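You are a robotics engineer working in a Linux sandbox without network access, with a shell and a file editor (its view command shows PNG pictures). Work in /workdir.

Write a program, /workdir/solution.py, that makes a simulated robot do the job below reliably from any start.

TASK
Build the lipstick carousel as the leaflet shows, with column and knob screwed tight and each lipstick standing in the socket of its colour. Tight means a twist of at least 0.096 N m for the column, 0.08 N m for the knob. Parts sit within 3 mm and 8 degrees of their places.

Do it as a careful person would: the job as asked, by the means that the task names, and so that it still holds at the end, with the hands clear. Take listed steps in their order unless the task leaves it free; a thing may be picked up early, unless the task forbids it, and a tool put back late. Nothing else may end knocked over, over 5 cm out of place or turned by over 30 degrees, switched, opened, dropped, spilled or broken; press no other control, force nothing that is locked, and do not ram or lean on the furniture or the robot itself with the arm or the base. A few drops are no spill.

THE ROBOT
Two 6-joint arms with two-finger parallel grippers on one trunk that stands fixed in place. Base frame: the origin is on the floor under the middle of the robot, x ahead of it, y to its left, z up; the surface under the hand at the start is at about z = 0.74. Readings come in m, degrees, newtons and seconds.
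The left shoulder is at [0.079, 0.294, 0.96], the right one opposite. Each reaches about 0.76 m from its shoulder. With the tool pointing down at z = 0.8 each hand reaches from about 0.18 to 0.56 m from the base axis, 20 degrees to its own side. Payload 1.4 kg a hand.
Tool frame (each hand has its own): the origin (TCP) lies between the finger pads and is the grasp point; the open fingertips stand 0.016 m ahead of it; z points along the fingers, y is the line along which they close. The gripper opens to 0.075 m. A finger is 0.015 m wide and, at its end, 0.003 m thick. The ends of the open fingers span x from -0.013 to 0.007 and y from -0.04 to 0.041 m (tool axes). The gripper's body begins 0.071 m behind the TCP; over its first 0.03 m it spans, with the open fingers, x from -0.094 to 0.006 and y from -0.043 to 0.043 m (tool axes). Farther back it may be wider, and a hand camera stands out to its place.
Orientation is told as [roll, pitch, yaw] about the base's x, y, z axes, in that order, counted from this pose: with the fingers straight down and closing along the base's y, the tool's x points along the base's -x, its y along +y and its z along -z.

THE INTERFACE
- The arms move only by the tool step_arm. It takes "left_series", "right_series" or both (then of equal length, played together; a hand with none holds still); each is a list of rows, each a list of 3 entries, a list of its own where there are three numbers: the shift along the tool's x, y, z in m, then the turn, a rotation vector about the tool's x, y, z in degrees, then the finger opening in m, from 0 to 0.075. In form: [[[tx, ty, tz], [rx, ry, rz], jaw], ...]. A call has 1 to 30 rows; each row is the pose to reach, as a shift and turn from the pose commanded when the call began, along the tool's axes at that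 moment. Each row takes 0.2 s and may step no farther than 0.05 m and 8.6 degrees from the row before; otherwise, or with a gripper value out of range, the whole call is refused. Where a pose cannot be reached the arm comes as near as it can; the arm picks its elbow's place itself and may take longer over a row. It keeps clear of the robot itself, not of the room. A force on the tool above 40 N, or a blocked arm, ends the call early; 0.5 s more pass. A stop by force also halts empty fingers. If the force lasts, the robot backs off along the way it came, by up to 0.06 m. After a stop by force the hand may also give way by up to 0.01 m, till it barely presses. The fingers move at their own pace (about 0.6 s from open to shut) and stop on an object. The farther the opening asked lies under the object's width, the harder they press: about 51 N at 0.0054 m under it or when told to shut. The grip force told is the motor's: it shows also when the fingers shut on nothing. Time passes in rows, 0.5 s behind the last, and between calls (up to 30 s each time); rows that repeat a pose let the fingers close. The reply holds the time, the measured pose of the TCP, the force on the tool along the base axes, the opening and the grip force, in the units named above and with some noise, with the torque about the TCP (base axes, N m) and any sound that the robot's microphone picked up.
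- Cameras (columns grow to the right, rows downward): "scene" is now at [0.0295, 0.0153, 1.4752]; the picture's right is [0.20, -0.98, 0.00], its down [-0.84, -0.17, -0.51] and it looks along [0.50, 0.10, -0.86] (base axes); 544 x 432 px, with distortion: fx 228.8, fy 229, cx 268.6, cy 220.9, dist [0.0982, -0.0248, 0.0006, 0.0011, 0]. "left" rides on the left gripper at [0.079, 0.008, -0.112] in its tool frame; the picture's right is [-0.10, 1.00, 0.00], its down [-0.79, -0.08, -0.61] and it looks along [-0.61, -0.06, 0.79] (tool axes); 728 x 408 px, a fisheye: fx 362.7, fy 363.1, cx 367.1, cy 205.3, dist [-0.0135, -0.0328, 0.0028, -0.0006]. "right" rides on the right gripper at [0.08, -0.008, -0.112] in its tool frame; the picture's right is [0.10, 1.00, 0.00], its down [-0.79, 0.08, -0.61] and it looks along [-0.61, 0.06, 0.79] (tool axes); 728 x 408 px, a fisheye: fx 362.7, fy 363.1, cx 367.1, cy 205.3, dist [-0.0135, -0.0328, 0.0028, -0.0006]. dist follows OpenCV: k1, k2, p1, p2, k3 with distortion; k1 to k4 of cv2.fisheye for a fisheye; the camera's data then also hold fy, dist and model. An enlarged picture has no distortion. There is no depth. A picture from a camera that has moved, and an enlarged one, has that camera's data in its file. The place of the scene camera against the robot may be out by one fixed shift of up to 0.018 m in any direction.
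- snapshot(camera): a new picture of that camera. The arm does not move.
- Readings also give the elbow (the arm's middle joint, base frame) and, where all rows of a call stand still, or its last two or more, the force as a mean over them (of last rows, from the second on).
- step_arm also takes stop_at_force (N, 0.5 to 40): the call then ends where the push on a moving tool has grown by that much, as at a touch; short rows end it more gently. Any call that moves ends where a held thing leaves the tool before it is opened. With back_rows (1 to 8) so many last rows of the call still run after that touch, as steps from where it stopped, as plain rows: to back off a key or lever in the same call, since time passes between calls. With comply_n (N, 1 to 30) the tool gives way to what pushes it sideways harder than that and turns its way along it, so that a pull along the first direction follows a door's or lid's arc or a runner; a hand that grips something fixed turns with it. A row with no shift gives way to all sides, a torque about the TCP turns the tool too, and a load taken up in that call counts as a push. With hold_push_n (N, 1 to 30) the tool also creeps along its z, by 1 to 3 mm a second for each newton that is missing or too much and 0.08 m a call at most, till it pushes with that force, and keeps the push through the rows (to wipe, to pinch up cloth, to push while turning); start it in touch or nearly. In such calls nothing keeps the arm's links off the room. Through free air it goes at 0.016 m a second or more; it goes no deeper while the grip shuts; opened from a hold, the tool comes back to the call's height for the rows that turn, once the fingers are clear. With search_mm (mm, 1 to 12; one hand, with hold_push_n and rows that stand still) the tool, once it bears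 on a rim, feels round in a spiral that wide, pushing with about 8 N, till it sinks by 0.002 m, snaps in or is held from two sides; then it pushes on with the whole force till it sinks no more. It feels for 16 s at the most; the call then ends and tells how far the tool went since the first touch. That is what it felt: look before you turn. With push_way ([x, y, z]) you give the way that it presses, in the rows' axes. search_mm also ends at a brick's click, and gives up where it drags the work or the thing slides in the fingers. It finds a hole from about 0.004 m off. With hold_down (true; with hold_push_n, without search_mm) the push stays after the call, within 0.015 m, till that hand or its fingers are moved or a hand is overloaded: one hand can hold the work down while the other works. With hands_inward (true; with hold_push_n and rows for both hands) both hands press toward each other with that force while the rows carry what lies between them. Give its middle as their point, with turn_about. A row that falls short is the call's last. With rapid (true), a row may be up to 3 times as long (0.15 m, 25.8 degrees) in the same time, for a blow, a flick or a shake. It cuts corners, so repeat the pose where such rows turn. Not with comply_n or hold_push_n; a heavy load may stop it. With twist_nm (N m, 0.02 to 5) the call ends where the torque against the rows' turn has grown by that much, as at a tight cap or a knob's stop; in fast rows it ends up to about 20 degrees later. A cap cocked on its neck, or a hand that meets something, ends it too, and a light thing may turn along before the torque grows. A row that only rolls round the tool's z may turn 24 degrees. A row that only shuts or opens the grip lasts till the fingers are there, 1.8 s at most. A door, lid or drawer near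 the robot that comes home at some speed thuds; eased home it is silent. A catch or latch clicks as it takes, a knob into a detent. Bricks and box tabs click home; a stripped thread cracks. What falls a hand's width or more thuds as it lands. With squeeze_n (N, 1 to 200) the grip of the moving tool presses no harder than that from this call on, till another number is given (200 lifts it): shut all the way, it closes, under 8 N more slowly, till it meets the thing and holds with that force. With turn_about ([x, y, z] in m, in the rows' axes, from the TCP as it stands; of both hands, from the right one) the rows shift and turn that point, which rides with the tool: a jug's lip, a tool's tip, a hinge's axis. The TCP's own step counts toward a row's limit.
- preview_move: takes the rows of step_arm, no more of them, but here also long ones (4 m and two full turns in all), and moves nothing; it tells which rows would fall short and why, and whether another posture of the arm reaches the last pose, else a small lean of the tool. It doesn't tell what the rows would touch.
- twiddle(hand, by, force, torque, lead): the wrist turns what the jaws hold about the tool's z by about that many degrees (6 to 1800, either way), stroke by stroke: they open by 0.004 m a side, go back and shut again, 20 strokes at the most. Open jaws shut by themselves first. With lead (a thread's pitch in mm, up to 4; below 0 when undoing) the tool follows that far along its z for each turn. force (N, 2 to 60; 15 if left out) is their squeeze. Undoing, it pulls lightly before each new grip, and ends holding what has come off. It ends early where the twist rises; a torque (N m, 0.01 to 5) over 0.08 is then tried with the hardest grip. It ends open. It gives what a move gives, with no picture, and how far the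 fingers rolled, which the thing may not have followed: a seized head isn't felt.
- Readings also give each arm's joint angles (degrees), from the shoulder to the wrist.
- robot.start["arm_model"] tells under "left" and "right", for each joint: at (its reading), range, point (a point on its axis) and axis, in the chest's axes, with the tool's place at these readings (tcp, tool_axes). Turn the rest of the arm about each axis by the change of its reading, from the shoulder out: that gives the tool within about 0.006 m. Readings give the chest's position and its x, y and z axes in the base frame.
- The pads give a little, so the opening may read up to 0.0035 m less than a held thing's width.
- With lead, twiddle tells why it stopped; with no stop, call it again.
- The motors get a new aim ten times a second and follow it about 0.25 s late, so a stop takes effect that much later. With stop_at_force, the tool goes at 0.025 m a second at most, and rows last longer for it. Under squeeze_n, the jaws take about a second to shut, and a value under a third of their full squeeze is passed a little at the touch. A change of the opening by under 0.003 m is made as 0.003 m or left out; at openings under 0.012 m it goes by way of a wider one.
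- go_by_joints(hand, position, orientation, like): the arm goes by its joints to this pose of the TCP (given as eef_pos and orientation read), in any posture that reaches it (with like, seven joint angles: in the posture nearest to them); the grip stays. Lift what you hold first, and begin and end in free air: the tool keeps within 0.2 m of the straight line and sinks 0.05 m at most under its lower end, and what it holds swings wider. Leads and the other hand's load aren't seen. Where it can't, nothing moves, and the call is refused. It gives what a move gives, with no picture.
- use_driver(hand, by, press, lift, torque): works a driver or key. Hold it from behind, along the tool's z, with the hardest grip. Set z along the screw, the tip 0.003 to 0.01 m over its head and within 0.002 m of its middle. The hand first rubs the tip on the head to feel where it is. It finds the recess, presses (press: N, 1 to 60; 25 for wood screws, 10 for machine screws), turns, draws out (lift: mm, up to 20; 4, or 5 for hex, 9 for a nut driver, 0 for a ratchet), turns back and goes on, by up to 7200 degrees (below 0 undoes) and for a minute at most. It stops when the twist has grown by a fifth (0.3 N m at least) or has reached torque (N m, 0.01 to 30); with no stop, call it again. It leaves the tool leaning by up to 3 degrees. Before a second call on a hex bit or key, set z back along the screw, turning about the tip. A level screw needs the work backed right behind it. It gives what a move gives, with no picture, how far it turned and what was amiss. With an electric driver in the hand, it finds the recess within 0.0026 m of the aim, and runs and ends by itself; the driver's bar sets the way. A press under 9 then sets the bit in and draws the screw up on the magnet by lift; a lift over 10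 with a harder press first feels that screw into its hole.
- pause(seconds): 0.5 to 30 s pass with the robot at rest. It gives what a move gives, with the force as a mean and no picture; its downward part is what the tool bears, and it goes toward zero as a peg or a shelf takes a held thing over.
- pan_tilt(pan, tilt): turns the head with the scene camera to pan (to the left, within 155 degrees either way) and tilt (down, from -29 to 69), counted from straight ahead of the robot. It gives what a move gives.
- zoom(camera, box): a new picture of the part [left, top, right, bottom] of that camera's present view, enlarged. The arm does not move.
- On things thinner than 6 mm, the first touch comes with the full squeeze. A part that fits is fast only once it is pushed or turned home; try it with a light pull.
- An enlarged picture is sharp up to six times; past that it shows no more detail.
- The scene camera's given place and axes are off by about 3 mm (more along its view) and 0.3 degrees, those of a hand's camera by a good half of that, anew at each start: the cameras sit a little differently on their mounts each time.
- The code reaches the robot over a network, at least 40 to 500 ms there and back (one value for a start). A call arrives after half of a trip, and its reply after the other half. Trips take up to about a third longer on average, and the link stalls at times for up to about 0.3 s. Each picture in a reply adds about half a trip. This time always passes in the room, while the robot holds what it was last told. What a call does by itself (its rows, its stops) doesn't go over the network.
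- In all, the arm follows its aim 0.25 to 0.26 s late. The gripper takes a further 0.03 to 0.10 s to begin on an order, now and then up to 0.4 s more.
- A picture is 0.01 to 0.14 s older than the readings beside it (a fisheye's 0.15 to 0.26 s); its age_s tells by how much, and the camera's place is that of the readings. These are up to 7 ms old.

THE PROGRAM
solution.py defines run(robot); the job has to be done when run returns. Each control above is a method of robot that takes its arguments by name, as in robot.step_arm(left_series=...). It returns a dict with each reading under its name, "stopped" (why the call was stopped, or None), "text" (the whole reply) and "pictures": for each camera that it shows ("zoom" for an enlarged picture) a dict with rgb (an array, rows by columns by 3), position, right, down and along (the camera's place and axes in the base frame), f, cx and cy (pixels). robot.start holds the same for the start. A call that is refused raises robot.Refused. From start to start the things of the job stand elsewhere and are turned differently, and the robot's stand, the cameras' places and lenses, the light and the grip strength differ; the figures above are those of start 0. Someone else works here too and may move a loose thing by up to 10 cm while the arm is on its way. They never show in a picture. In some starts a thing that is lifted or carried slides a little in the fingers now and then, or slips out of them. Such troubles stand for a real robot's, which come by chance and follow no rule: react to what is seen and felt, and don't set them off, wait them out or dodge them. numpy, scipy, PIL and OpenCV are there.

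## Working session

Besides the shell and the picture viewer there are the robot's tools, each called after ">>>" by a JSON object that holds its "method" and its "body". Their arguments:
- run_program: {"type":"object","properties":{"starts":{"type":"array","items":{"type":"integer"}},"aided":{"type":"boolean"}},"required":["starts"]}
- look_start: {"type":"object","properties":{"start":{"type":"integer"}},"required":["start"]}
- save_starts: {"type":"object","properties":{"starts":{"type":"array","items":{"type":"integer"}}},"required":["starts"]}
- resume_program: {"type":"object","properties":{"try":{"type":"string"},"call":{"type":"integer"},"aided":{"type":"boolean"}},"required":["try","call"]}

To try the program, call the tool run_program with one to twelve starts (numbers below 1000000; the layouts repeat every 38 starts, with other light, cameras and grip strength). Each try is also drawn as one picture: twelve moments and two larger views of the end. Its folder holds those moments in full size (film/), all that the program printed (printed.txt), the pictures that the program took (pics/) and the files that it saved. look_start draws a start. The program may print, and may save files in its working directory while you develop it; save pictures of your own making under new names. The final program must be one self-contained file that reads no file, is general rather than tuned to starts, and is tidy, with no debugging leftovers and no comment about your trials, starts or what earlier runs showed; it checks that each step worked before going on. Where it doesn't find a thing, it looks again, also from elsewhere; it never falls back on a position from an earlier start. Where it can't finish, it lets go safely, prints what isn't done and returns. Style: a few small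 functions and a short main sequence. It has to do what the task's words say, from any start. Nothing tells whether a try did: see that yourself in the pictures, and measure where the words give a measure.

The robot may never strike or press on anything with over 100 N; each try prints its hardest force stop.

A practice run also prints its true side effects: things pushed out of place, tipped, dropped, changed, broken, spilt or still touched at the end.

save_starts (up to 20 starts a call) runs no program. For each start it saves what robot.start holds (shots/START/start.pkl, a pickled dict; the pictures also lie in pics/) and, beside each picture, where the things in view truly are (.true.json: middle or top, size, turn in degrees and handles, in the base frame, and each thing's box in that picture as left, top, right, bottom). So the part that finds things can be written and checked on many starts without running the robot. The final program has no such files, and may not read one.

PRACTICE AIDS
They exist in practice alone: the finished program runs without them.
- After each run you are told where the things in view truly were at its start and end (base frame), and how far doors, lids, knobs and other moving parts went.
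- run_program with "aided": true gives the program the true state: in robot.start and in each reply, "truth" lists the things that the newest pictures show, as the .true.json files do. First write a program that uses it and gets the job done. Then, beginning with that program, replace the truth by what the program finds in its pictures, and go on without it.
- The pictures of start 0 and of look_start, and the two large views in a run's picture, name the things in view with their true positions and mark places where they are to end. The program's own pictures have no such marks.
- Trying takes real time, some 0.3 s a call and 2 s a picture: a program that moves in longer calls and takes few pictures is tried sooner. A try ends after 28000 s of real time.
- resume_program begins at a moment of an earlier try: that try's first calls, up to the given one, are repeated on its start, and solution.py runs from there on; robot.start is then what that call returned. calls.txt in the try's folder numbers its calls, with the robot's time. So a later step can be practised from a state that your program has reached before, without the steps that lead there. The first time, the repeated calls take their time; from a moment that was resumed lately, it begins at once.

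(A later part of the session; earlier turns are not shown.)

```bash
cd /workdir && cat src/40_gripper.py src/45_kinematics.py src/50_arm.py
```

```text
# ---------------------------------------------------------------- the gripper's shape

OPEN = 75 * MM
TIP = 16 * MM
# A finger in slices, in millimetres: the tool's z, its x from and to, and its thickness.
FINGER = np.array([(16, -6, 6, 2.7), (-12, -31, 6, 7.5), (-43, -58, 6, 20.5), (-60, -94, 6, 26), (-80, -94, 6, 29)])


def gripper_outlines(opening):
    """Sets of points in the tool's frame whose convex hulls cover the gripper."""
    outlines = [grid([-94, -40, 8], np.linspace(-45, 45, 7), [-64, -95]) * MM]
    for side in (-1, 1):
        rings = [grid([low, high], [0, thick], [z]) * MM for z, low, high, thick in FINGER]
        rings = [(ring + opening / 2 * Y) * [1, side, 1] for ring in rings]
        outlines += [np.vstack([a, (a + b) / 2, b]) for a, b in zip(rings, rings[1:])]
    return outlines


def gripper_balls(opening):
    """Balls that fill the gripper and its camera, in the tool's frame."""
    balls = []
    for z in (14.5, 9, 3, -4, -12, -21, -31, -42, -54, -66):
        low, high, thick = (np.interp(-z, -FINGER[:, 0], column) for column in FINGER.T[1:])
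        for x in np.linspace(low + thick / 2, high - thick / 2, int(2 + (high - low - thick) / (4 + thick / 2))):
            balls += [(x, side * (opening / MM + thick) / 2, z, thick / 2) for side in (-1, 1)]
    wide = max(43, opening / MM / 2 + 30) - 14
    balls += [(x, y, -81, 15) for x, y in grid(np.linspace(-81, -6, 5), np.linspace(-wide, wide, 5))]
    balls += [(x, side * (opening / MM / 2 + 14), z, 8) for x, z in ((-72, -57), (-86, -63)) for side in (-1, 1)]
    balls += [(-44, 0, z, 33) for z in (-110, -135, -165)]
    balls += [(x, 0, -126, 18) for x in (0, 22, 44, 66)] + [(87, 0, -123, 25)]
    return np.array(balls) * MM


def gripper_corners(opening):
    """The few of those balls that stand out farthest."""
    balls = gripper_balls(opening)
    return balls[np.unique((balls[:, :3] @ unit(grid([-1, -0.3, 0.3, 1], [-0.3, 0.3], [0.3, 1])).T + balls[:, 3:]).argmax(0))]


def hand_view(picture, tool, mount, opening, cast):
    """The view of a hand's camera, with the gripper masked out."""
    view = View(picture, tool @ mount, cast)
    view.mask([carry(tool, points) for points in gripper_outlines(opening)], int(2 + picture["f"] / 150))
    view.fence = np.r_[tool[:3, 0], tool[:3, 0] @ tool[:3, 3] + 7 * MM]
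    return view


def true_mount(pictures, mount):
    """The camera's place on the gripper, corrected by the outline of the wide open fingers."""
    outline = Shape()
    for side in (-1, 1):
        for start, end, out in (((6, 40.4, 13), (6, 44.4, -9), Y), ((6, 46.7, -16), (6, 58.8, -45), Y),
                                ((-9, 37.2, 12), (-50, 39.65, -34), -Y), ((4, 37.7, 16), (-4, 37.6, 16), -Y)):
            outline.line(np.multiply(start, (1, side, 1)), np.multiply(end, (1, side, 1)), side * out, "dark")
    views = [View(picture, mount) for picture in pictures]
    fit = Fit(outline, np.eye(4), spread(0.17 * DEG, 2 * MM), views, reach=4 * MM)
    return inv(fit.pose) @ mount if fit.share > 0.5 else mount
# ---------------------------------------------------------------- the arm's geometry

DOWN = spin(Y, np.pi)
SHOULDERS = {"left": shift(0.06, 0.3, 0.96), "right": shift(0.06, -0.3, 0.96)}
AXES = [Z, Y, Y, Y, X, Z]
LINKS = np.array([(0, 0, 0), (20, 0, 0), (0, 0, 264), (245, 0, 60), (0, 0, -74), (0, 0, 0)]) * MM
WRIST = np.array([-44, 0, -166.3]) * MM
LIMITS = np.array([(-120, 120), (-85, 112), (-66, 81), (-170, -9), (-72, 72), (-110, 110)]) * DEG
# Balls that fill the arm: the link, the place in it and the radius.
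ARM_BALLS = np.array([(1, 0, 0, z, 42) for z in (110, 160, 210)] + [(2, 0, 0, 0, 52), (2, 20, 0, 55, 48)]
                     + [(2, x, 0, 60, 36) for x in (70, 115, 160, 205)]
                     + [(3, 0, 0, 0, 42), (3, 35, 0, -35, 36), (3, 45, 0, -74, 38)])


def link_frames(q):
    """The frames of the six links and of the tool, told from the shoulder."""
    frames = [np.eye(4)]
    for joint, (axis, link) in enumerate(zip(AXES, LINKS)):
        frames.append(frames[-1] @ pose(np.multiply.outer(q[..., joint], axis), link))
    return frames[1:] + [frames[-1] @ DOWN @ pose(at=-WRIST)]


def joints_for(T):
    """The joint angles for tool poses told from the shoulder."""
    x, y, z = np.moveaxis(carry(T, WRIST), -1, 0)
    pan = np.arctan2(y, x)
    R = spin(Z, -pan) @ T @ DOWN
    pitch = np.arctan2(R[..., 0, 2], R[..., 2, 2])
    lean = -np.arcsin(np.clip(R[..., 1, 2], -1, 1))
    roll = np.arctan2(R[..., 1, 0], R[..., 1, 1])
    out = np.hypot(x, y) - LINKS[1, 0] - LINKS[4, 2] * np.sin(pitch)
    up = z - LINKS[4, 2] * np.cos(pitch)
    upper, fore = norm(LINKS[2]), norm(LINKS[3])
    bend = np.arccos(np.clip((out ** 2 + up ** 2 - upper ** 2 - fore ** 2) / (2 * upper * fore), -1, 1))
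    shoulder = np.arctan2(out, up) - np.arctan2(fore * np.sin(bend), upper + fore * np.cos(bend))
    elbow = bend - np.arctan2(LINKS[3, 0], LINKS[3, 2])
    return np.stack([pan, shoulder, elbow, pitch - shoulder - elbow, lean, roll], -1)


def joint_room(q):
    """How far the joint that is nearest to its limit is from it; below 0 beyond it."""
    return np.minimum(q - LIMITS[:, 0], LIMITS[:, 1] - q).min(-1)


def arm_centres(q):
    """Where the middles of the arm's balls are, told from the shoulder."""
    frames = link_frames(q)
    return np.stack([carry(frames[ball[0]], ball[1:4] * MM) for ball in ARM_BALLS], -2)


class Calibration:
    """A Kalman filter that learns where a tool truly is for given readings of the motors.

    Its state: six joint offsets, the sag of three joints, the first joint's play, and twists of
    the shoulder, of the tool and of a small rest that changes as the arm moves on.
    """

    DOUBT = np.r_[np.r_[[1.0] * 3, [2.5] * 3, [0.6] * 3, 0.03, [0.4] * 3] * DEG, [12 * MM] * 3,
                  [0.08 * DEG] * 3, 1 * MM, 1 * MM, 3 * MM, [0.09 * DEG] * 3, [0.55 * MM] * 3]
    PLAY = 0.1 * DEG

    def __init__(self, shoulder):
        self.shoulder, self.state, self.doubt = shoulder, np.zeros(28), np.diag(self.DOUBT ** 2)
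        self.play = 0.0

    def tool(self, q, state=None):
        state = self.state if state is None else state
        offsets, sag, play, base, tool, rest = np.split(state, [6, 9, 10, 16, 22], -1)
        out = np.stack([norm(T[..., :2, 3], axis=-1) for T in link_frames(q)], -1)
        q = q + offsets
        q[..., 1:4] += sag * (out[..., 6:] - out[..., 1:4]) / 0.3
        q[..., 0] -= (self.PLAY + play[..., 0]) * self.play
        T = nudge(self.shoulder, base) @ link_frames(q)[-1] @ pose(tool[..., :3], tool[..., 3:])
        return nudge(T, rest)

    def reading_for(self, T, rounds=6):
        """The poses, told from the shoulder, that the motors read when the tool is truly at T."""
        reading = inv(self.shoulder) @ T
        for _ in range(rounds):
            q = joints_for(reading)
            reading = link_frames(q)[-1] @ inv(self.tool(q)) @ T
        return reading

    def slope(self, q):
        return gap(self.tool(q), self.tool(q, self.state + 1e-5 * np.eye(28))).T / 1e-5

    def tool_doubt(self, q):
        slope = self.slope(q)
        return slope @ self.doubt @ slope.T

    def moved(self, way):
        """Takes note that the joints went through these angles."""
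        steps = np.diff(way, axis=0)
        for turn in steps[:, 0]:
            self.play = np.clip(self.play + turn / self.PLAY, -1, 1)
        kept = np.r_[np.ones(22), np.full(6, np.exp(-0.05 - norm(steps, axis=1).sum() / 0.8))]
        self.doubt = np.outer(kept, kept) * self.doubt + np.diag((1 - kept ** 2) * self.DOUBT ** 2)
        self.state = kept * self.state

    def learn(self, q, seen, info):
        """Takes in a pose of the tool that a picture gave, with what it tells about each twist."""
        before = self.state
        for _ in range(3):
            slope = self.slope(q)
            gain = self.doubt @ slope.T @ np.linalg.solve(info @ slope @ self.doubt @ slope.T + np.eye(6), info)
            self.state = before + gain @ (gap(self.tool(q), seen) + slope @ (self.state - before))
        self.doubt = self.doubt - gain @ slope @ self.doubt
        self.doubt = (self.doubt + self.doubt.T) / 2
# ---------------------------------------------------------------- moving an arm

HOME = np.array([0, -25, 22, -17, 0, 0]) * DEG
STRIDES = np.array([0.4, 0.4, 0.35, 0.25, 0.2, 0.12])
MOST_LAG = np.r_[[3 * DEG] * 3, [14 * MM] * 3]


def camera_place(picture):
    place = pose(at=picture["position"])
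    place[:3, :3] = Rotation.from_matrix(np.column_stack([picture[key] for key in ("right", "down", "along")])).as_matrix()
    return place


class Arm:
    """One arm with its gripper and camera. Poses given to it are true ones, in the board's frame."""

    def __init__(self, robot, side):
        self.robot, self.side, self.read = robot, side, None
        self.calibration, self.shoulder = Calibration(SHOULDERS[side]), SHOULDERS[side]
        self.take_in(robot.start)
        self.aim, self.lag, self.opening = self.read, np.zeros(6), OPEN
        self.part, self.grip = None, None
        picture = robot.start["pictures"][side]
        self.told_mount = inv(SHOULDERS[side] @ self.read) @ camera_place(picture)
        self.mount, self.cast = true_mount([picture], self.told_mount), colour_cast(picture)

    def take_in(self, reply, way=()):
        """Keeps the readings of a reply. way holds the poses that the motors were led through."""
        read = pose(at=reply[self.side + "_eef_pos"])
        read[:3, :3] = Rotation.from_euler("xyz", reply[self.side + "_orientation"], degrees=True).as_matrix()
        read = inv(SHOULDERS[self.side]) @ read @ DOWN
        q = joints_for(read)
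        if self.read is not None:
            passed = [p for p in map(joints_for, way) if abs(p[0] - q[0]) > 0.3 * DEG]
            self.calibration.moved([self.q, *passed, q])
        self.read, self.q, self.reply = read, q, reply
        self.width, self.force = reply[self.side + "_gripper_width"], np.array(reply[self.side + "_force"])

    @property
    def tool(self):
        return self.calibration.tool(self.q)

    def joints(self, tools):
        return joints_for(inv(self.shoulder) @ tools)

    def drive(self, tools, rest=1, touch=False, **options):
        """Leads the tool through poses, one in each row. Returns whether the call was stopped.

        It aims off by as much as the motors lagged behind after the last move without touch.
        """
        readings, aims = self.calibration.reading_for(np.asarray(tools)), [self.aim]
        for aim in nudge(readings, self.lag):
            aims += list(between(aims[-1], aim, 45 * MM, 8 * DEG))
        aims = np.array(aims[1:] + [aims[-1]] * rest)
        for batch in np.array_split(aims, -(-len(aims) // 30)):
            rows = [[twist[3:].tolist(), (twist[:3] / DEG).tolist(), float(self.opening)]
                    for twist in gap(HERE, inv(self.aim) @ batch)]
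            reply = self.robot.step_arm(**{self.side + "_series": rows}, **options)
            self.take_in(reply, () if reply["stopped"] else nudge(batch, -self.lag))
            self.aim = self.read if reply["stopped"] else batch[-1]
            if reply["stopped"]:
                return True
        if not touch:
            self.lag = np.clip(gap(self.read, self.aim), -MOST_LAG, MOST_LAG)
        return False

    def move(self, tool, step=15 * MM, **options):
        """Moves the tool along a straight line."""
        return self.drive(between(self.tool, tool, step), **options)

    def miss(self, tool):
        """How far the tool is from a pose, turns counted at a finger's length."""
        off = gap(self.tool, tool)
        return max(norm(off[3:]), 0.06 * norm(off[:3]))

    def settle(self, tool, within=1 * MM, step=8 * MM):
        """Moves the tool through free air, again if need be, till it is at this pose."""
        for _ in range(4):
            self.move(tool, step)
            if self.miss(tool) < within:
                return

    def jaws(self, opening, rest=2, **options):
        self.opening = float(np.clip(opening, 0, OPEN))
        rows = [[[0, 0, 0], [0, 0, 0], self.opening]] * (1 + rest)
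        self.take_in(self.robot.step_arm(**{self.side + "_series": rows}, **options))

    def balls(self):
        """The gripper as it is now with what it holds, in the tool's frame."""
        balls = gripper_balls(max(self.width, self.opening))
        if self.part:
            skin = self.part.kind.skin.copy()
            skin[:, :3] = carry(inv(self.grip), skin[:, :3])
            balls = np.vstack([balls, skin])
        return balls

    def body(self):
        """The whole arm as it stands, as a thing."""
        hand, tool = self.balls(), self.tool
        centres = np.vstack([carry(self.shoulder, arm_centres(self.joints(tool))), carry(tool, hand[:, :3])])
        return Shape().of_balls(np.column_stack([centres, np.r_[ARM_BALLS[:, 4] * MM, hand[:, 3]]])), HERE

    def room(self, tools, things, balls, most=30 * MM):
        """How far arm and balls stay clear of things with the tool at each pose."""
        centres, radii = carry(self.shoulder, arm_centres(self.joints(tools))), ARM_BALLS[:, 4] * MM
        links = (clearance(centres, things, most + radii) - radii).min(-1)
        camera = carry(tools, self.mount[:3, 3] - 10 * MM * Z)[..., None, :]
        itself = (norm(centres[..., :7, :] - camera, axis=-1) - radii[:7]).min(-1) - 28 * MM
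        return np.minimum(np.minimum(links, itself), room_for(balls, tools, things, most))

    def reach(self, tools):
        """How far the joints, true and as read, are from their limits with the tool at each pose."""
        room = joint_room(self.joints(tools))
        near = room > 0
        if near.any():
            readings = self.calibration.reading_for(tools[near], 2)
            room[near] = np.minimum(room[near], joint_room(joints_for(readings)) + 4 * DEG)
        return room

    def route(self, tool, things, shunned, margin=22 * MM):
        """Joint angles between which the arm can go straight to a pose, or None.

        It keeps clear of things, and out of the shunned ones but for a steep way in or out.
        """
        ends, balls = self.joints(np.array([self.tool, tool])), self.balls()

        def room(q):
            return np.array([self.room(self.shoulder @ link_frames(q)[-1], some, balls) for some in (things, shunned)])

        def free(q):
            need = room_at_ends[:, None] - 1 * MM + np.multiply.outer([0.1, 0.3], cdist(q * STRIDES, ends * STRIDES))
            return (room(q) >= np.minimum(need.min(2), [[margin], [0]])).all(0)

        room_at_ends = room(ends)
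        for scatter in (0.04, 0.08, 0.15, 0.25):
            mixed = ends[0] + np.outer(RANDOM.uniform(0, 1, 70), ends[1] - ends[0])
            mixed[:20] = np.repeat(ends, 10, 0)
            lifted = nudge(link_frames(mixed)[-1], RANDOM.normal(0, scatter / 2, (70, 6)) * [4, 4, 4, 0.6, 0.6, 1])
            nodes = joints_for(shift(z=scatter) @ lifted)
            nodes = np.clip(nodes, LIMITS[:, 0], LIMITS[:, 1])
            nodes = np.vstack([ends, nodes[free(nodes)]])
            cost, known = cdist(nodes * STRIDES, nodes * STRIDES) + 0.02, set()
            for _ in range(60):
                length, before = dijkstra(cost, indices=1, return_predecessors=True)
                if not np.isfinite(length[0]):
                    break
                path = [0]
                while path[-1] != 1:
                    path.append(before[path[-1]])
                for a, b in set(zip(path, path[1:])) - known:
                    if not free(np.linspace(nodes[a], nodes[b], int(2 + cost[a, b] / 0.01))).all():
                        cost[a, b] = cost[b, a] = np.inf
                        break
                    known.add((a, b))
                else:
                    return nodes[path]
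        return None

    def follow(self, route):
        """Goes from one set of joint angles to the next, slowing down at each."""
        way = []
        for a, b in zip(route, route[1:]):
            count = int(2 + max(norm((b - a) * STRIDES) / 0.03, np.abs(b - a).max() / (5.5 * DEG)))
            share = np.arange(1, count + 1) / count
            way += list(a + np.outer(share - np.sin(2 * np.pi * share) / 12, b - a))
        if self.drive(self.shoulder @ link_frames(np.array(way))[-1], rest=2):
            raise Trouble(f"the {self.side} arm was stopped on its way: {self.reply['stopped']}")

    def picture(self, box=None):
        """A view from the hand's camera, placed as the motors tell."""
        for _ in range(3):
            if box is None:
                picture = self.robot.snapshot(camera=self.side)["pictures"][self.side]
            else:
                picture = self.robot.zoom(camera=self.side, box=box)["pictures"]["zoom"]
            moved = gap(SHOULDERS[self.side] @ self.read @ self.told_mount, camera_place(picture))
            if norm(moved[3:]) < 0.6 * MM:
                break
            self.take_in(self.robot.pause(seconds=0.5))
        return hand_view(picture, self.tool, self.mount, self.width, self.cast)

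    def locate(self, view, hiders):
        """Learns from the board in a view of its own camera where the tool truly is."""
        to_camera = repivot((view.place - self.tool)[:3, 3])
        info = locate_camera(view, 1.5 * to_camera @ self.calibration.tool_doubt(self.q) @ to_camera.T, hiders)
        if info is not None:
            self.calibration.learn(self.q, view.place @ inv(self.mount), 4 * to_camera.T @ info @ to_camera)
        view.place = self.tool @ self.mount
        return info is not None
```

```bash
cd /workdir && cat src/55_grips.py src/60_bench.py src/65_search.py src/70_handling.py
```

```text
# ---------------------------------------------------------------- choosing grips

SPARE = 12 * MM
BACK = shift(z=-50 * MM)
LIFT = 35 * MM
NO_WAY = -np.inf
# Where a part may be pinched, in millimetres and degrees: the width there, from and to which
# height, from and to which turn round its axis, how far beside the axis and at how much tilt.
HOLDS = {
    "ring": [(48, 0, 8, 0, 0, 0, 50)],
    "lower": [(28, 15, 29.5, 0, 90, 0, 50)],
    "divider": [(3, 25, 60, 0, 0, 14, 70), (50, 15, 60, 90, 90, 0, 110)],
    "column": [(25, 8, 50, 0, 0, 0, 130), (10, 52, 85, 0, 0, 0, 130)],
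    "upper": [(25, 6, 23.5, 0, 72, 0, 50)],
    "knob": [(27, 11.5, 24.3, 0, 0, 0, 180), (19.6, 0, 8, 0, 0, 0, 180)],
    "lipstick": [(20, 27, 72, 0, 0, 0, 130), (20, 0, 20, 0, 0, 0, 180)],
}
GRIP = np.dtype([("tool", float, (4, 4)), ("width", float), ("merit", float)])


def liking(value, least, ample, weight=1):
    """0 where a value is ample, falling as it gets less, and NO_WAY below the least."""
    return np.where(value < least, NO_WAY, weight * np.log(np.clip(value, least, ample) / ample))


def pad_contact(tools, low, high):
    """The length of the z axis between two heights that lies well within the pads."""
    x, _, z = np.moveaxis(carry(inv(tools), np.outer(np.linspace(low, high, 80), Z)), -1, 0) / MM
    slant = np.interp(-z, -FINGER[:, 0], FINGER[:, 1])
    return ((z < 15.5) & (z > -12) & (x < 4.5) & (x > slant + 1.5)).mean(-1) * (high - low)


@functools.cache
def grips_for(kind, count=1500):
    """Many ways to pinch a part: poses of the tool in the part's frame, with their merits."""
    found, draw = [], functools.partial(RANDOM.uniform, size=count)
    for width, low, high, first, last, aside, tilt in next(HOLDS[word] for word in kind.name.split() if word in HOLDS):
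        tools = (spin(Z, draw(first, last) * DEG) @ shift(z=draw(low, high) * MM) @ DOWN
                 @ spin(Y, draw(-tilt, tilt) * DEG) @ shift(draw(-1.5, 2.5) * MM, 0, draw(-13, -3) * MM))
        contact = pad_contact(tools, low * MM, high * MM)
        tools = shift(draw(-aside, aside) * MM) @ tools
        itself, width = [(kind.shape, HERE)], width * MM
        shut = room_for(gripper_balls(width + 2 * MM), tools, itself, 3 * MM)
        opened = np.minimum(*(room_for(gripper_balls(width + SPARE), tools @ shift(z=-back * MM), itself, 5 * MM)
                              for back in (0, 15)))
        grips = np.zeros(count, GRIP)
        grips["tool"], grips["width"] = tools, width
        grips["merit"] = (liking(contact, 3.5 * MM, min(high - low - 2, 16) * MM, 2)
                          + liking(opened, 1.5 * MM, 4.5 * MM) - 0.7 * len(found))
        found.append(grips[(grips["merit"] > NO_WAY) & (shut > 0.4 * MM)])
    return np.concatenate(found)


class Access:
    """How well an arm can have each grip on a part at each of some places: merits[grip, place].

    The open hand has to come and go along its fingers, and the shut one by the rise from above.
    At first only the reach and the hand's corners are tested.
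    """

    def __init__(self, arm, grips, places, things, rise):
        self.arm, self.grips, self.places, self.things, self.rise = arm, grips, places, things, rise
        tools = places @ grips["tool"][:, None]
        slant = np.arccos(np.clip(-tools[..., 2, 2], -1, 1))
        self.merits = np.where(slant < 100 * DEG, -0.5 * slant ** 2, NO_WAY)
        left = self.merits > NO_WAY
        for way in self.ways(tools[left])[::2]:
            self.merits[left] += liking(joint_room(arm.joints(way)), 1.5 * DEG, 12 * DEG, 0.4)
        for width in set(grips["width"]):
            left = (self.merits > NO_WAY) & (grips["width"] == width)[:, None]
            self.merits[left] += liking(room_for(gripper_corners(width + SPARE), tools[left], things, 3 * MM), 0.4 * MM, 3 * MM, 0.5)

    def ways(self, tools):
        return np.stack([tools, tools @ shift(z=-22 * MM), tools @ BACK,
                         shift(z=self.rise / 2) @ tools, shift(z=self.rise) @ tools])

    def confirm(self, bonus, batch=500):
        """Tests in full the pairs that promise most, given a bonus for each grip; drops the rest."""
        promise = self.merits + bonus[:, None] + RANDOM.uniform(0, 1, self.merits.shape)
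        order = np.argsort(-promise, None)[:min((promise > NO_WAY).sum(), 8 * batch)]
        confirmed = np.full(self.merits.shape, NO_WAY)
        for start in range(0, len(order), batch):
            grip, place = np.unravel_index(order[start:start + batch], promise.shape)
            for width in set(self.grips["width"][grip]):
                g, p = (index[self.grips["width"][grip] == width] for index in (grip, place))
                confirmed[g, p] = self.merits[g, p] + self.test(self.places[p] @ self.grips["tool"][g], width)
            if (confirmed > NO_WAY).sum() > batch / 3:
                break
        self.merits = confirmed

    def test(self, tools, width):
        balls, ways = gripper_balls(width + SPARE), self.ways(tools)
        merits, left = np.full(len(tools), NO_WAY), np.arange(len(tools))
        fingers, body = 9.0, 9.0
        for way in ways:
            fingers = np.minimum(fingers, room_for(balls[balls[:, 2] > -25 * MM], way[left], self.things, 4 * MM))
            body = np.minimum(body, self.arm.room(way[left], self.things, balls[balls[:, 2] <= -25 * MM], 15 * MM))
            good = (fingers > 0.4 * MM) & (body > 3 * MM)
            left, fingers, body = left[good], fingers[good], body[good]
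        merits[left] = (liking(fingers, 0.4 * MM, 4 * MM, 0.5) + liking(body, 3 * MM, 15 * MM)
                        + liking(self.arm.reach(ways[::2, left]).min(0), 1 * DEG, 3 * DEG))
        return merits


Move = collections.namedtuple("Move", "merit arm grip start goal")


def moves(arm, kind, start, goals, things, rise):
    """The best way for an arm to bring a part from a pose to each goal that it can, best first."""
    grips = grips_for(kind)
    take = Access(arm, grips, kind.alike(start), things, LIFT)
    keep = take.merits.max(1) > NO_WAY
    if not keep.any():
        return []
    take.grips, take.merits = grips[keep], take.merits[keep]
    put = Access(arm, take.grips, goals, things, rise)
    take.confirm(take.grips["merit"] + put.merits.max(1))
    put.confirm(take.grips["merit"] + take.merits.max(1))
    merits = put.merits + (take.grips["merit"] + take.merits.max(1))[:, None]
    found = [Move(merits[grip, goal], arm, take.grips[grip], take.places[take.merits[grip].argmax()], goals[goal])
             for goal, grip in enumerate(merits.argmax(0)) if merits[grip, goal] > NO_WAY]
    return sorted(found, key=lambda move: -move.merit)
# ---------------------------------------------------------------- the work place

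LOW_SPACE = (Shape().box((-235, -560, -200), (300, 560, 95)), HERE)
UNKNOWN_LEAFLET = (Shape().box((0, -400, -300), (300, 400, 0)), shift(0.115) @ SLOPE)


class Bench:
    """The robot at its table, and what it knows of the things there."""

    def __init__(self, robot):
        self.robot, self.arms = robot, [Arm(robot, "left"), Arm(robot, "right")]
        self.base, self.leaflet, self.views = HERE, UNKNOWN_LEAFLET, []
        self.parts = [Part(kind) for kind in [DIVIDER] * 4 + LIPSTICKS + [LOWER_TIER, UPPER_TIER, COLUMN, KNOB, RING]]
        self.parts.append(Part(FOOT, "built", np.eye(4)))

    def part(self, kind):
        """A part of this kind; if there are several, one that is not yet built in."""
        return min((part for part in self.parts if part.kind is kind), key=lambda part: part.state == "built")

    def things(self, *but):
        """All that an arm has to keep clear of, or that may hide something from its camera."""
        things = [(BOARD, HERE), (ROOM, HERE), (STAND, self.base), self.leaflet]
        things += [(part.kind.shape, part.pose) for part in self.parts
                   if part.state in ("loose", "built") and part not in but]
        return things + [arm.body() for arm in self.arms if arm not in but]

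    def scene_view(self, reply):
        """The scene camera's view in a reply, placed as it is told, with the robot masked out."""
        picture = reply["pictures"]["scene"]
        view = View(picture, self.base @ camera_place(picture), colour_cast(picture))
        for arm in self.arms:
            balls = arm.body()[0].balls
            view.mask(balls[:, None, :3] + (balls[:, None, 3:] + 10 * MM) * circle(8) @ view.place[:3, :3].T, 0)
        view.mask([carry(self.base, grid([-0.08, 0.175], np.linspace(-0.43, 0.43, 5), [0.86]))], 0)
        return view

    def stand_at(self, base):
        self.base = base
        for arm in self.arms:
            arm.shoulder = base @ SHOULDERS[arm.side]

    def find_own_place(self):
        """Finds the board with the scene camera, then with each hand's camera."""
        board = find_board(self.scene_view(self.robot.start))
        for arm in self.arms:
            arm.follow([arm.q, HOME])
        for pan in (0, 30, -15):
            if board is None:
                self.arms[0].follow([self.arms[0].q, HOME + [pan * DEG, 0, 0, 0, 0, 0]])
                if "head pan, tilt" in self.robot.start:
                    self.robot.pan_tilt(pan=pan, tilt=55)
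                board = find_board(self.scene_view(self.robot.snapshot(camera="scene")))
        if board is None:
            raise Trouble("the board is not to be seen")
        self.stand_at(inv(frame(Z, board[:3, 3], board[:3, 0])))
        offsets = []
        for arm in self.arms:
            self.calibrate(arm)
            offsets.append((arm.tool - arm.shoulder @ arm.read)[:3, 3])
        self.stand_at(pose(at=0.8 * np.mean(offsets, 0)) @ self.base)

    def calibrate(self, arm):
        """Learns anew where an arm truly is, from two looks at the foot."""
        arm.calibration, seen = Calibration(arm.shoulder), []
        for _ in range(6):
            view = self.look_at([0, -0.04, 0], [arm], 0.33, self.views[-2:])
            seen.append(view.located)
            if seen[-2:] == [True, True]:
                return
            if seen[-2:] == [True, False]:
                arm.calibration = Calibration(arm.shoulder)
        raise Trouble(f"the {arm.side} camera does not find the board")

    def go(self, arm, tool):
        """Brings a tool to a pose by a way that is clear, and high if it can be."""
        for shunned in ([LOW_SPACE], []):
            route = arm.route(tool, self.things(arm), shunned)
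            if route is not None:
                return arm.follow(route)
        raise Trouble(f"no clear way for the {arm.side} arm")

    def park(self, arm):
        if np.abs(arm.q - HOME).max() > 12 * DEG:
            self.go(arm, arm.shoulder @ link_frames(HOME)[-1])

    def travel(self, arm, tool):
        """Like go, after the other arm has made room."""
        self.park(self.arms[arm is self.arms[0]])
        self.go(arm, tool)

    def look(self, arm):
        """A view of a hand's camera, placed by the board if that is in it."""
        view = arm.picture()
        held = [(arm.part.kind.shape, arm.tool @ inv(arm.grip))] if arm.part else []
        view.hiders = self.things(arm) + held
        view.located = arm.locate(view, view.hiders[2:])
        self.views = self.views[-23:] + [view]
        return view

    def outlook(self, arm, target, distance, earlier):
        """The merit of the best look at a place from a new side, and the tool's pose for it."""
        around, steep = grid(np.arange(24) * 15 * DEG, np.arange(10, 56, 9) * DEG).T
        tools = pose(at=target) @ spin(Z, around) @ DOWN @ spin(Y, 26 * DEG - steep)
        tools = tools @ pose(at=distance * spin(Y, -26 * DEG)[:3, 2] * -1 - arm.mount[:3, 3])
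        tools = tools[arm.reach(tools) > 2 * DEG]
        things = self.things(*self.arms)
        tools = tools[arm.room(tools, things + [LOW_SPACE], arm.balls()) > 25 * MM]
        if not len(tools):
            return -9, None
        ways = unit(carry(tools, arm.mount[:3, 3]) - target)
        sight = clearance(target + ways[:, None] * np.linspace(0.05, 0.2, 12)[:, None], things).min(1)
        merit = 10 * sight - np.abs(np.arccos(ways[:, 2]) - 28 * DEG) - norm((arm.joints(tools) - arm.q) * STRIDES, axis=1)
        for view in earlier:
            merit -= np.exp(-(norm(ways - unit(view.place[:3, 3] - target), axis=1) / 0.4) ** 2)
        return merit.max(), tools[merit.argmax()]

    def look_at(self, target, arms=None, distance=0.27, earlier=()):
        """Takes a look at a place with the one of the arms that suits best."""
        for farther in (1, 1.2, 1.45):
            options = [(*self.outlook(arm, np.array(target), distance * farther, earlier), arm) for arm in arms or self.arms]
            _, tool, arm = max(options, key=lambda option: option[0])
            if tool is not None:
                self.travel(arm, tool)
                return self.look(arm)
        raise Trouble("no outlook on that place")
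# ---------------------------------------------------------------- keeping track of the parts

TABLE_SPACE = np.array([(-0.23, -0.54, TABLE), (0.33, 0.54, 0.076)])
SURVEY = [(-0.12, 0), (-0.12, 0.18), (-0.12, 0.36), (0.12, 0.36), (0.12, 0.18)]


def survey(bench):
    """Looks over the whole table, and finds the leaflet."""
    for arm, side in zip(bench.arms[::-1], (-1, 1)):
        for x, y in SURVEY:
            with contextlib.suppress(Trouble):
                bench.look_at([x if y else side * x, side * y, 0], [arm], 0.29)
    leaflet = find_leaflet(bench.views) if bench.leaflet is UNKNOWN_LEAFLET else None
    if leaflet is not None:
        bench.leaflet = LEAFLET, leaflet


def space_round(place, reach):
    return np.clip(place + np.outer([-1, 1], [reach, reach, 1]), *TABLE_SPACE)


def best_fit(bench, kind, hull):
    """Where the recent views show a part of this kind best. Dividers are sought in the rack first."""
    hiders = bench.things(*bench.arms)
    stowed = [shift(x * MM, y * MM) for x, y in RACK if kind is DIVIDER]
    stowed = [T for T in stowed if clearance(carry(T, [[0, 0, 0.04]]), hiders) > 5 * MM]
    for T in stowed:
        fit = fit_part(kind, [(T, True)], bench.views, hiders + [(kind.shape, U) for U in stowed if U is not T])
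        if fit and fit.sure:
            return fit
    return find_part(kind, hull, bench.views, hiders)


def search(bench, space):
    """Finds lost parts in a space from the recent views, with closer looks at those in doubt."""
    hull = Hull(bench.views, *space, bench.things(*bench.arms))
    for looks in (0, 3):
        for part in [part for part in bench.parts if part.state == "lost"]:
            fit = best_fit(bench, part.kind, hull)
            for _ in range(looks):
                if fit and not fit.sure and fit.share > 0.2:
                    middle = (fit.pose @ part.kind.middle)[:3, 3]
                    bench.look_at(middle, None, 0.22, best_views(bench.views, part.kind, fit.pose))
                    near = Hull(bench.views, *space_round(middle, 0.04 + part.kind.size), bench.things(*bench.arms))
                    fit = best_fit(bench, part.kind, near)
            if fit and fit.sure:
                part.state, part.pose, part.flat = "loose", fit.pose, fit.flat
                hull.clear([(part.kind.shape, part.pose)])


def find_lost(bench):
    """Looks for the lost parts: first round where they were last, then all over the table."""
    for part in bench.parts:
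        if part.state == "lost" and part.pose is not None:
            bench.views, place = [], part.middle * [1, 1, 0]
            for _ in range(3):
                bench.look_at(place, None, 0.3, bench.views)
            search(bench, space_round(place, 0.13 + part.kind.size))
    for _ in range(2):
        if any(part.state == "lost" for part in bench.parts):
            bench.views = []
            survey(bench)
            search(bench, TABLE_SPACE)


def refit(part, view, doubt):
    """The fit of a part to one more view."""
    hiders = [thing for thing in view.hiders if thing[1] is not part.pose]
    return Fit(part.kind.shape, part.pose, doubt, [view], hiders, 4 * MM, slop=0.25 * MM)


def check_loose(bench, view):
    """Marks as lost each loose part that a view should show and does not."""
    for part in bench.parts:
        if part.state == "loose" and view.shows(part.middle[None]).all() and view.pixel_size(part.middle) < 1 * MM:
            fit = refit(part, view, part.kind.doubt(part.pose, 1 * MM, part.flat))
            if fit.total > 30 and fit.share < 0.25:
                part.state = "lost"
# ---------------------------------------------------------------- taking and putting

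SQUEEZE = 30


def best_move(bench, part, goals, rise):
    things = bench.things(part, *bench.arms)
    found = [move for arm in bench.arms for move in moves(arm, part.kind, part.pose, goals, things, rise)[:1]]
    return max(found, key=lambda move: move.merit, default=None)


def take(bench, part, move):
    """Looks at a part from close by, pinches it and lifts it."""
    arm, grip, part.pose = move.arm, move.grip["tool"], move.start
    arm.opening = min(move.grip["width"] + SPARE, OPEN)
    bench.travel(arm, part.pose @ grip @ BACK)
    view = bench.look(arm)
    check_loose(bench, view)
    if any(other.state == "lost" for other in bench.parts):
        raise Trouble("something has been moved")
    part.pose = refit(part, view, part.kind.doubt(part.pose, 1.5 * MM, part.flat)).pose
    arm.move(part.pose @ grip @ shift(z=-22 * MM), 10 * MM)
    arm.move(part.pose @ grip, 6 * MM)
    if arm.miss(part.pose @ grip) > 1.2 * MM:
        arm.move(part.pose @ grip)
    arm.jaws(0, squeeze_n=SQUEEZE)
    if abs(arm.width - move.grip["width"]) > 4 * MM:
        raise Trouble(f"the {part.kind.name} is not in the fingers")
    arm.part, arm.grip, part.state = part, inv(part.pose) @ arm.tool, "held"
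    arm.move(shift(z=LIFT) @ arm.tool, 8 * MM)


def see_grip(arm, view, turn, move):
    """Corrects the grip by a view of the held part, which may have turned and slid so much."""
    tool = arm.tool
    held = tool @ inv(arm.grip)
    to_part = repivot((held - tool)[:3, 3])
    doubt = to_part @ spread([0.7 * DEG, turn, 0.7 * DEG], [move, 0.5 * MM, move], tool[:3, :3]) @ to_part.T
    fit = Fit(arm.part.kind.shape, held, doubt, [view], (), 4 * MM)
    arm.grip = inv(fit.pose) @ tool
    return fit
```

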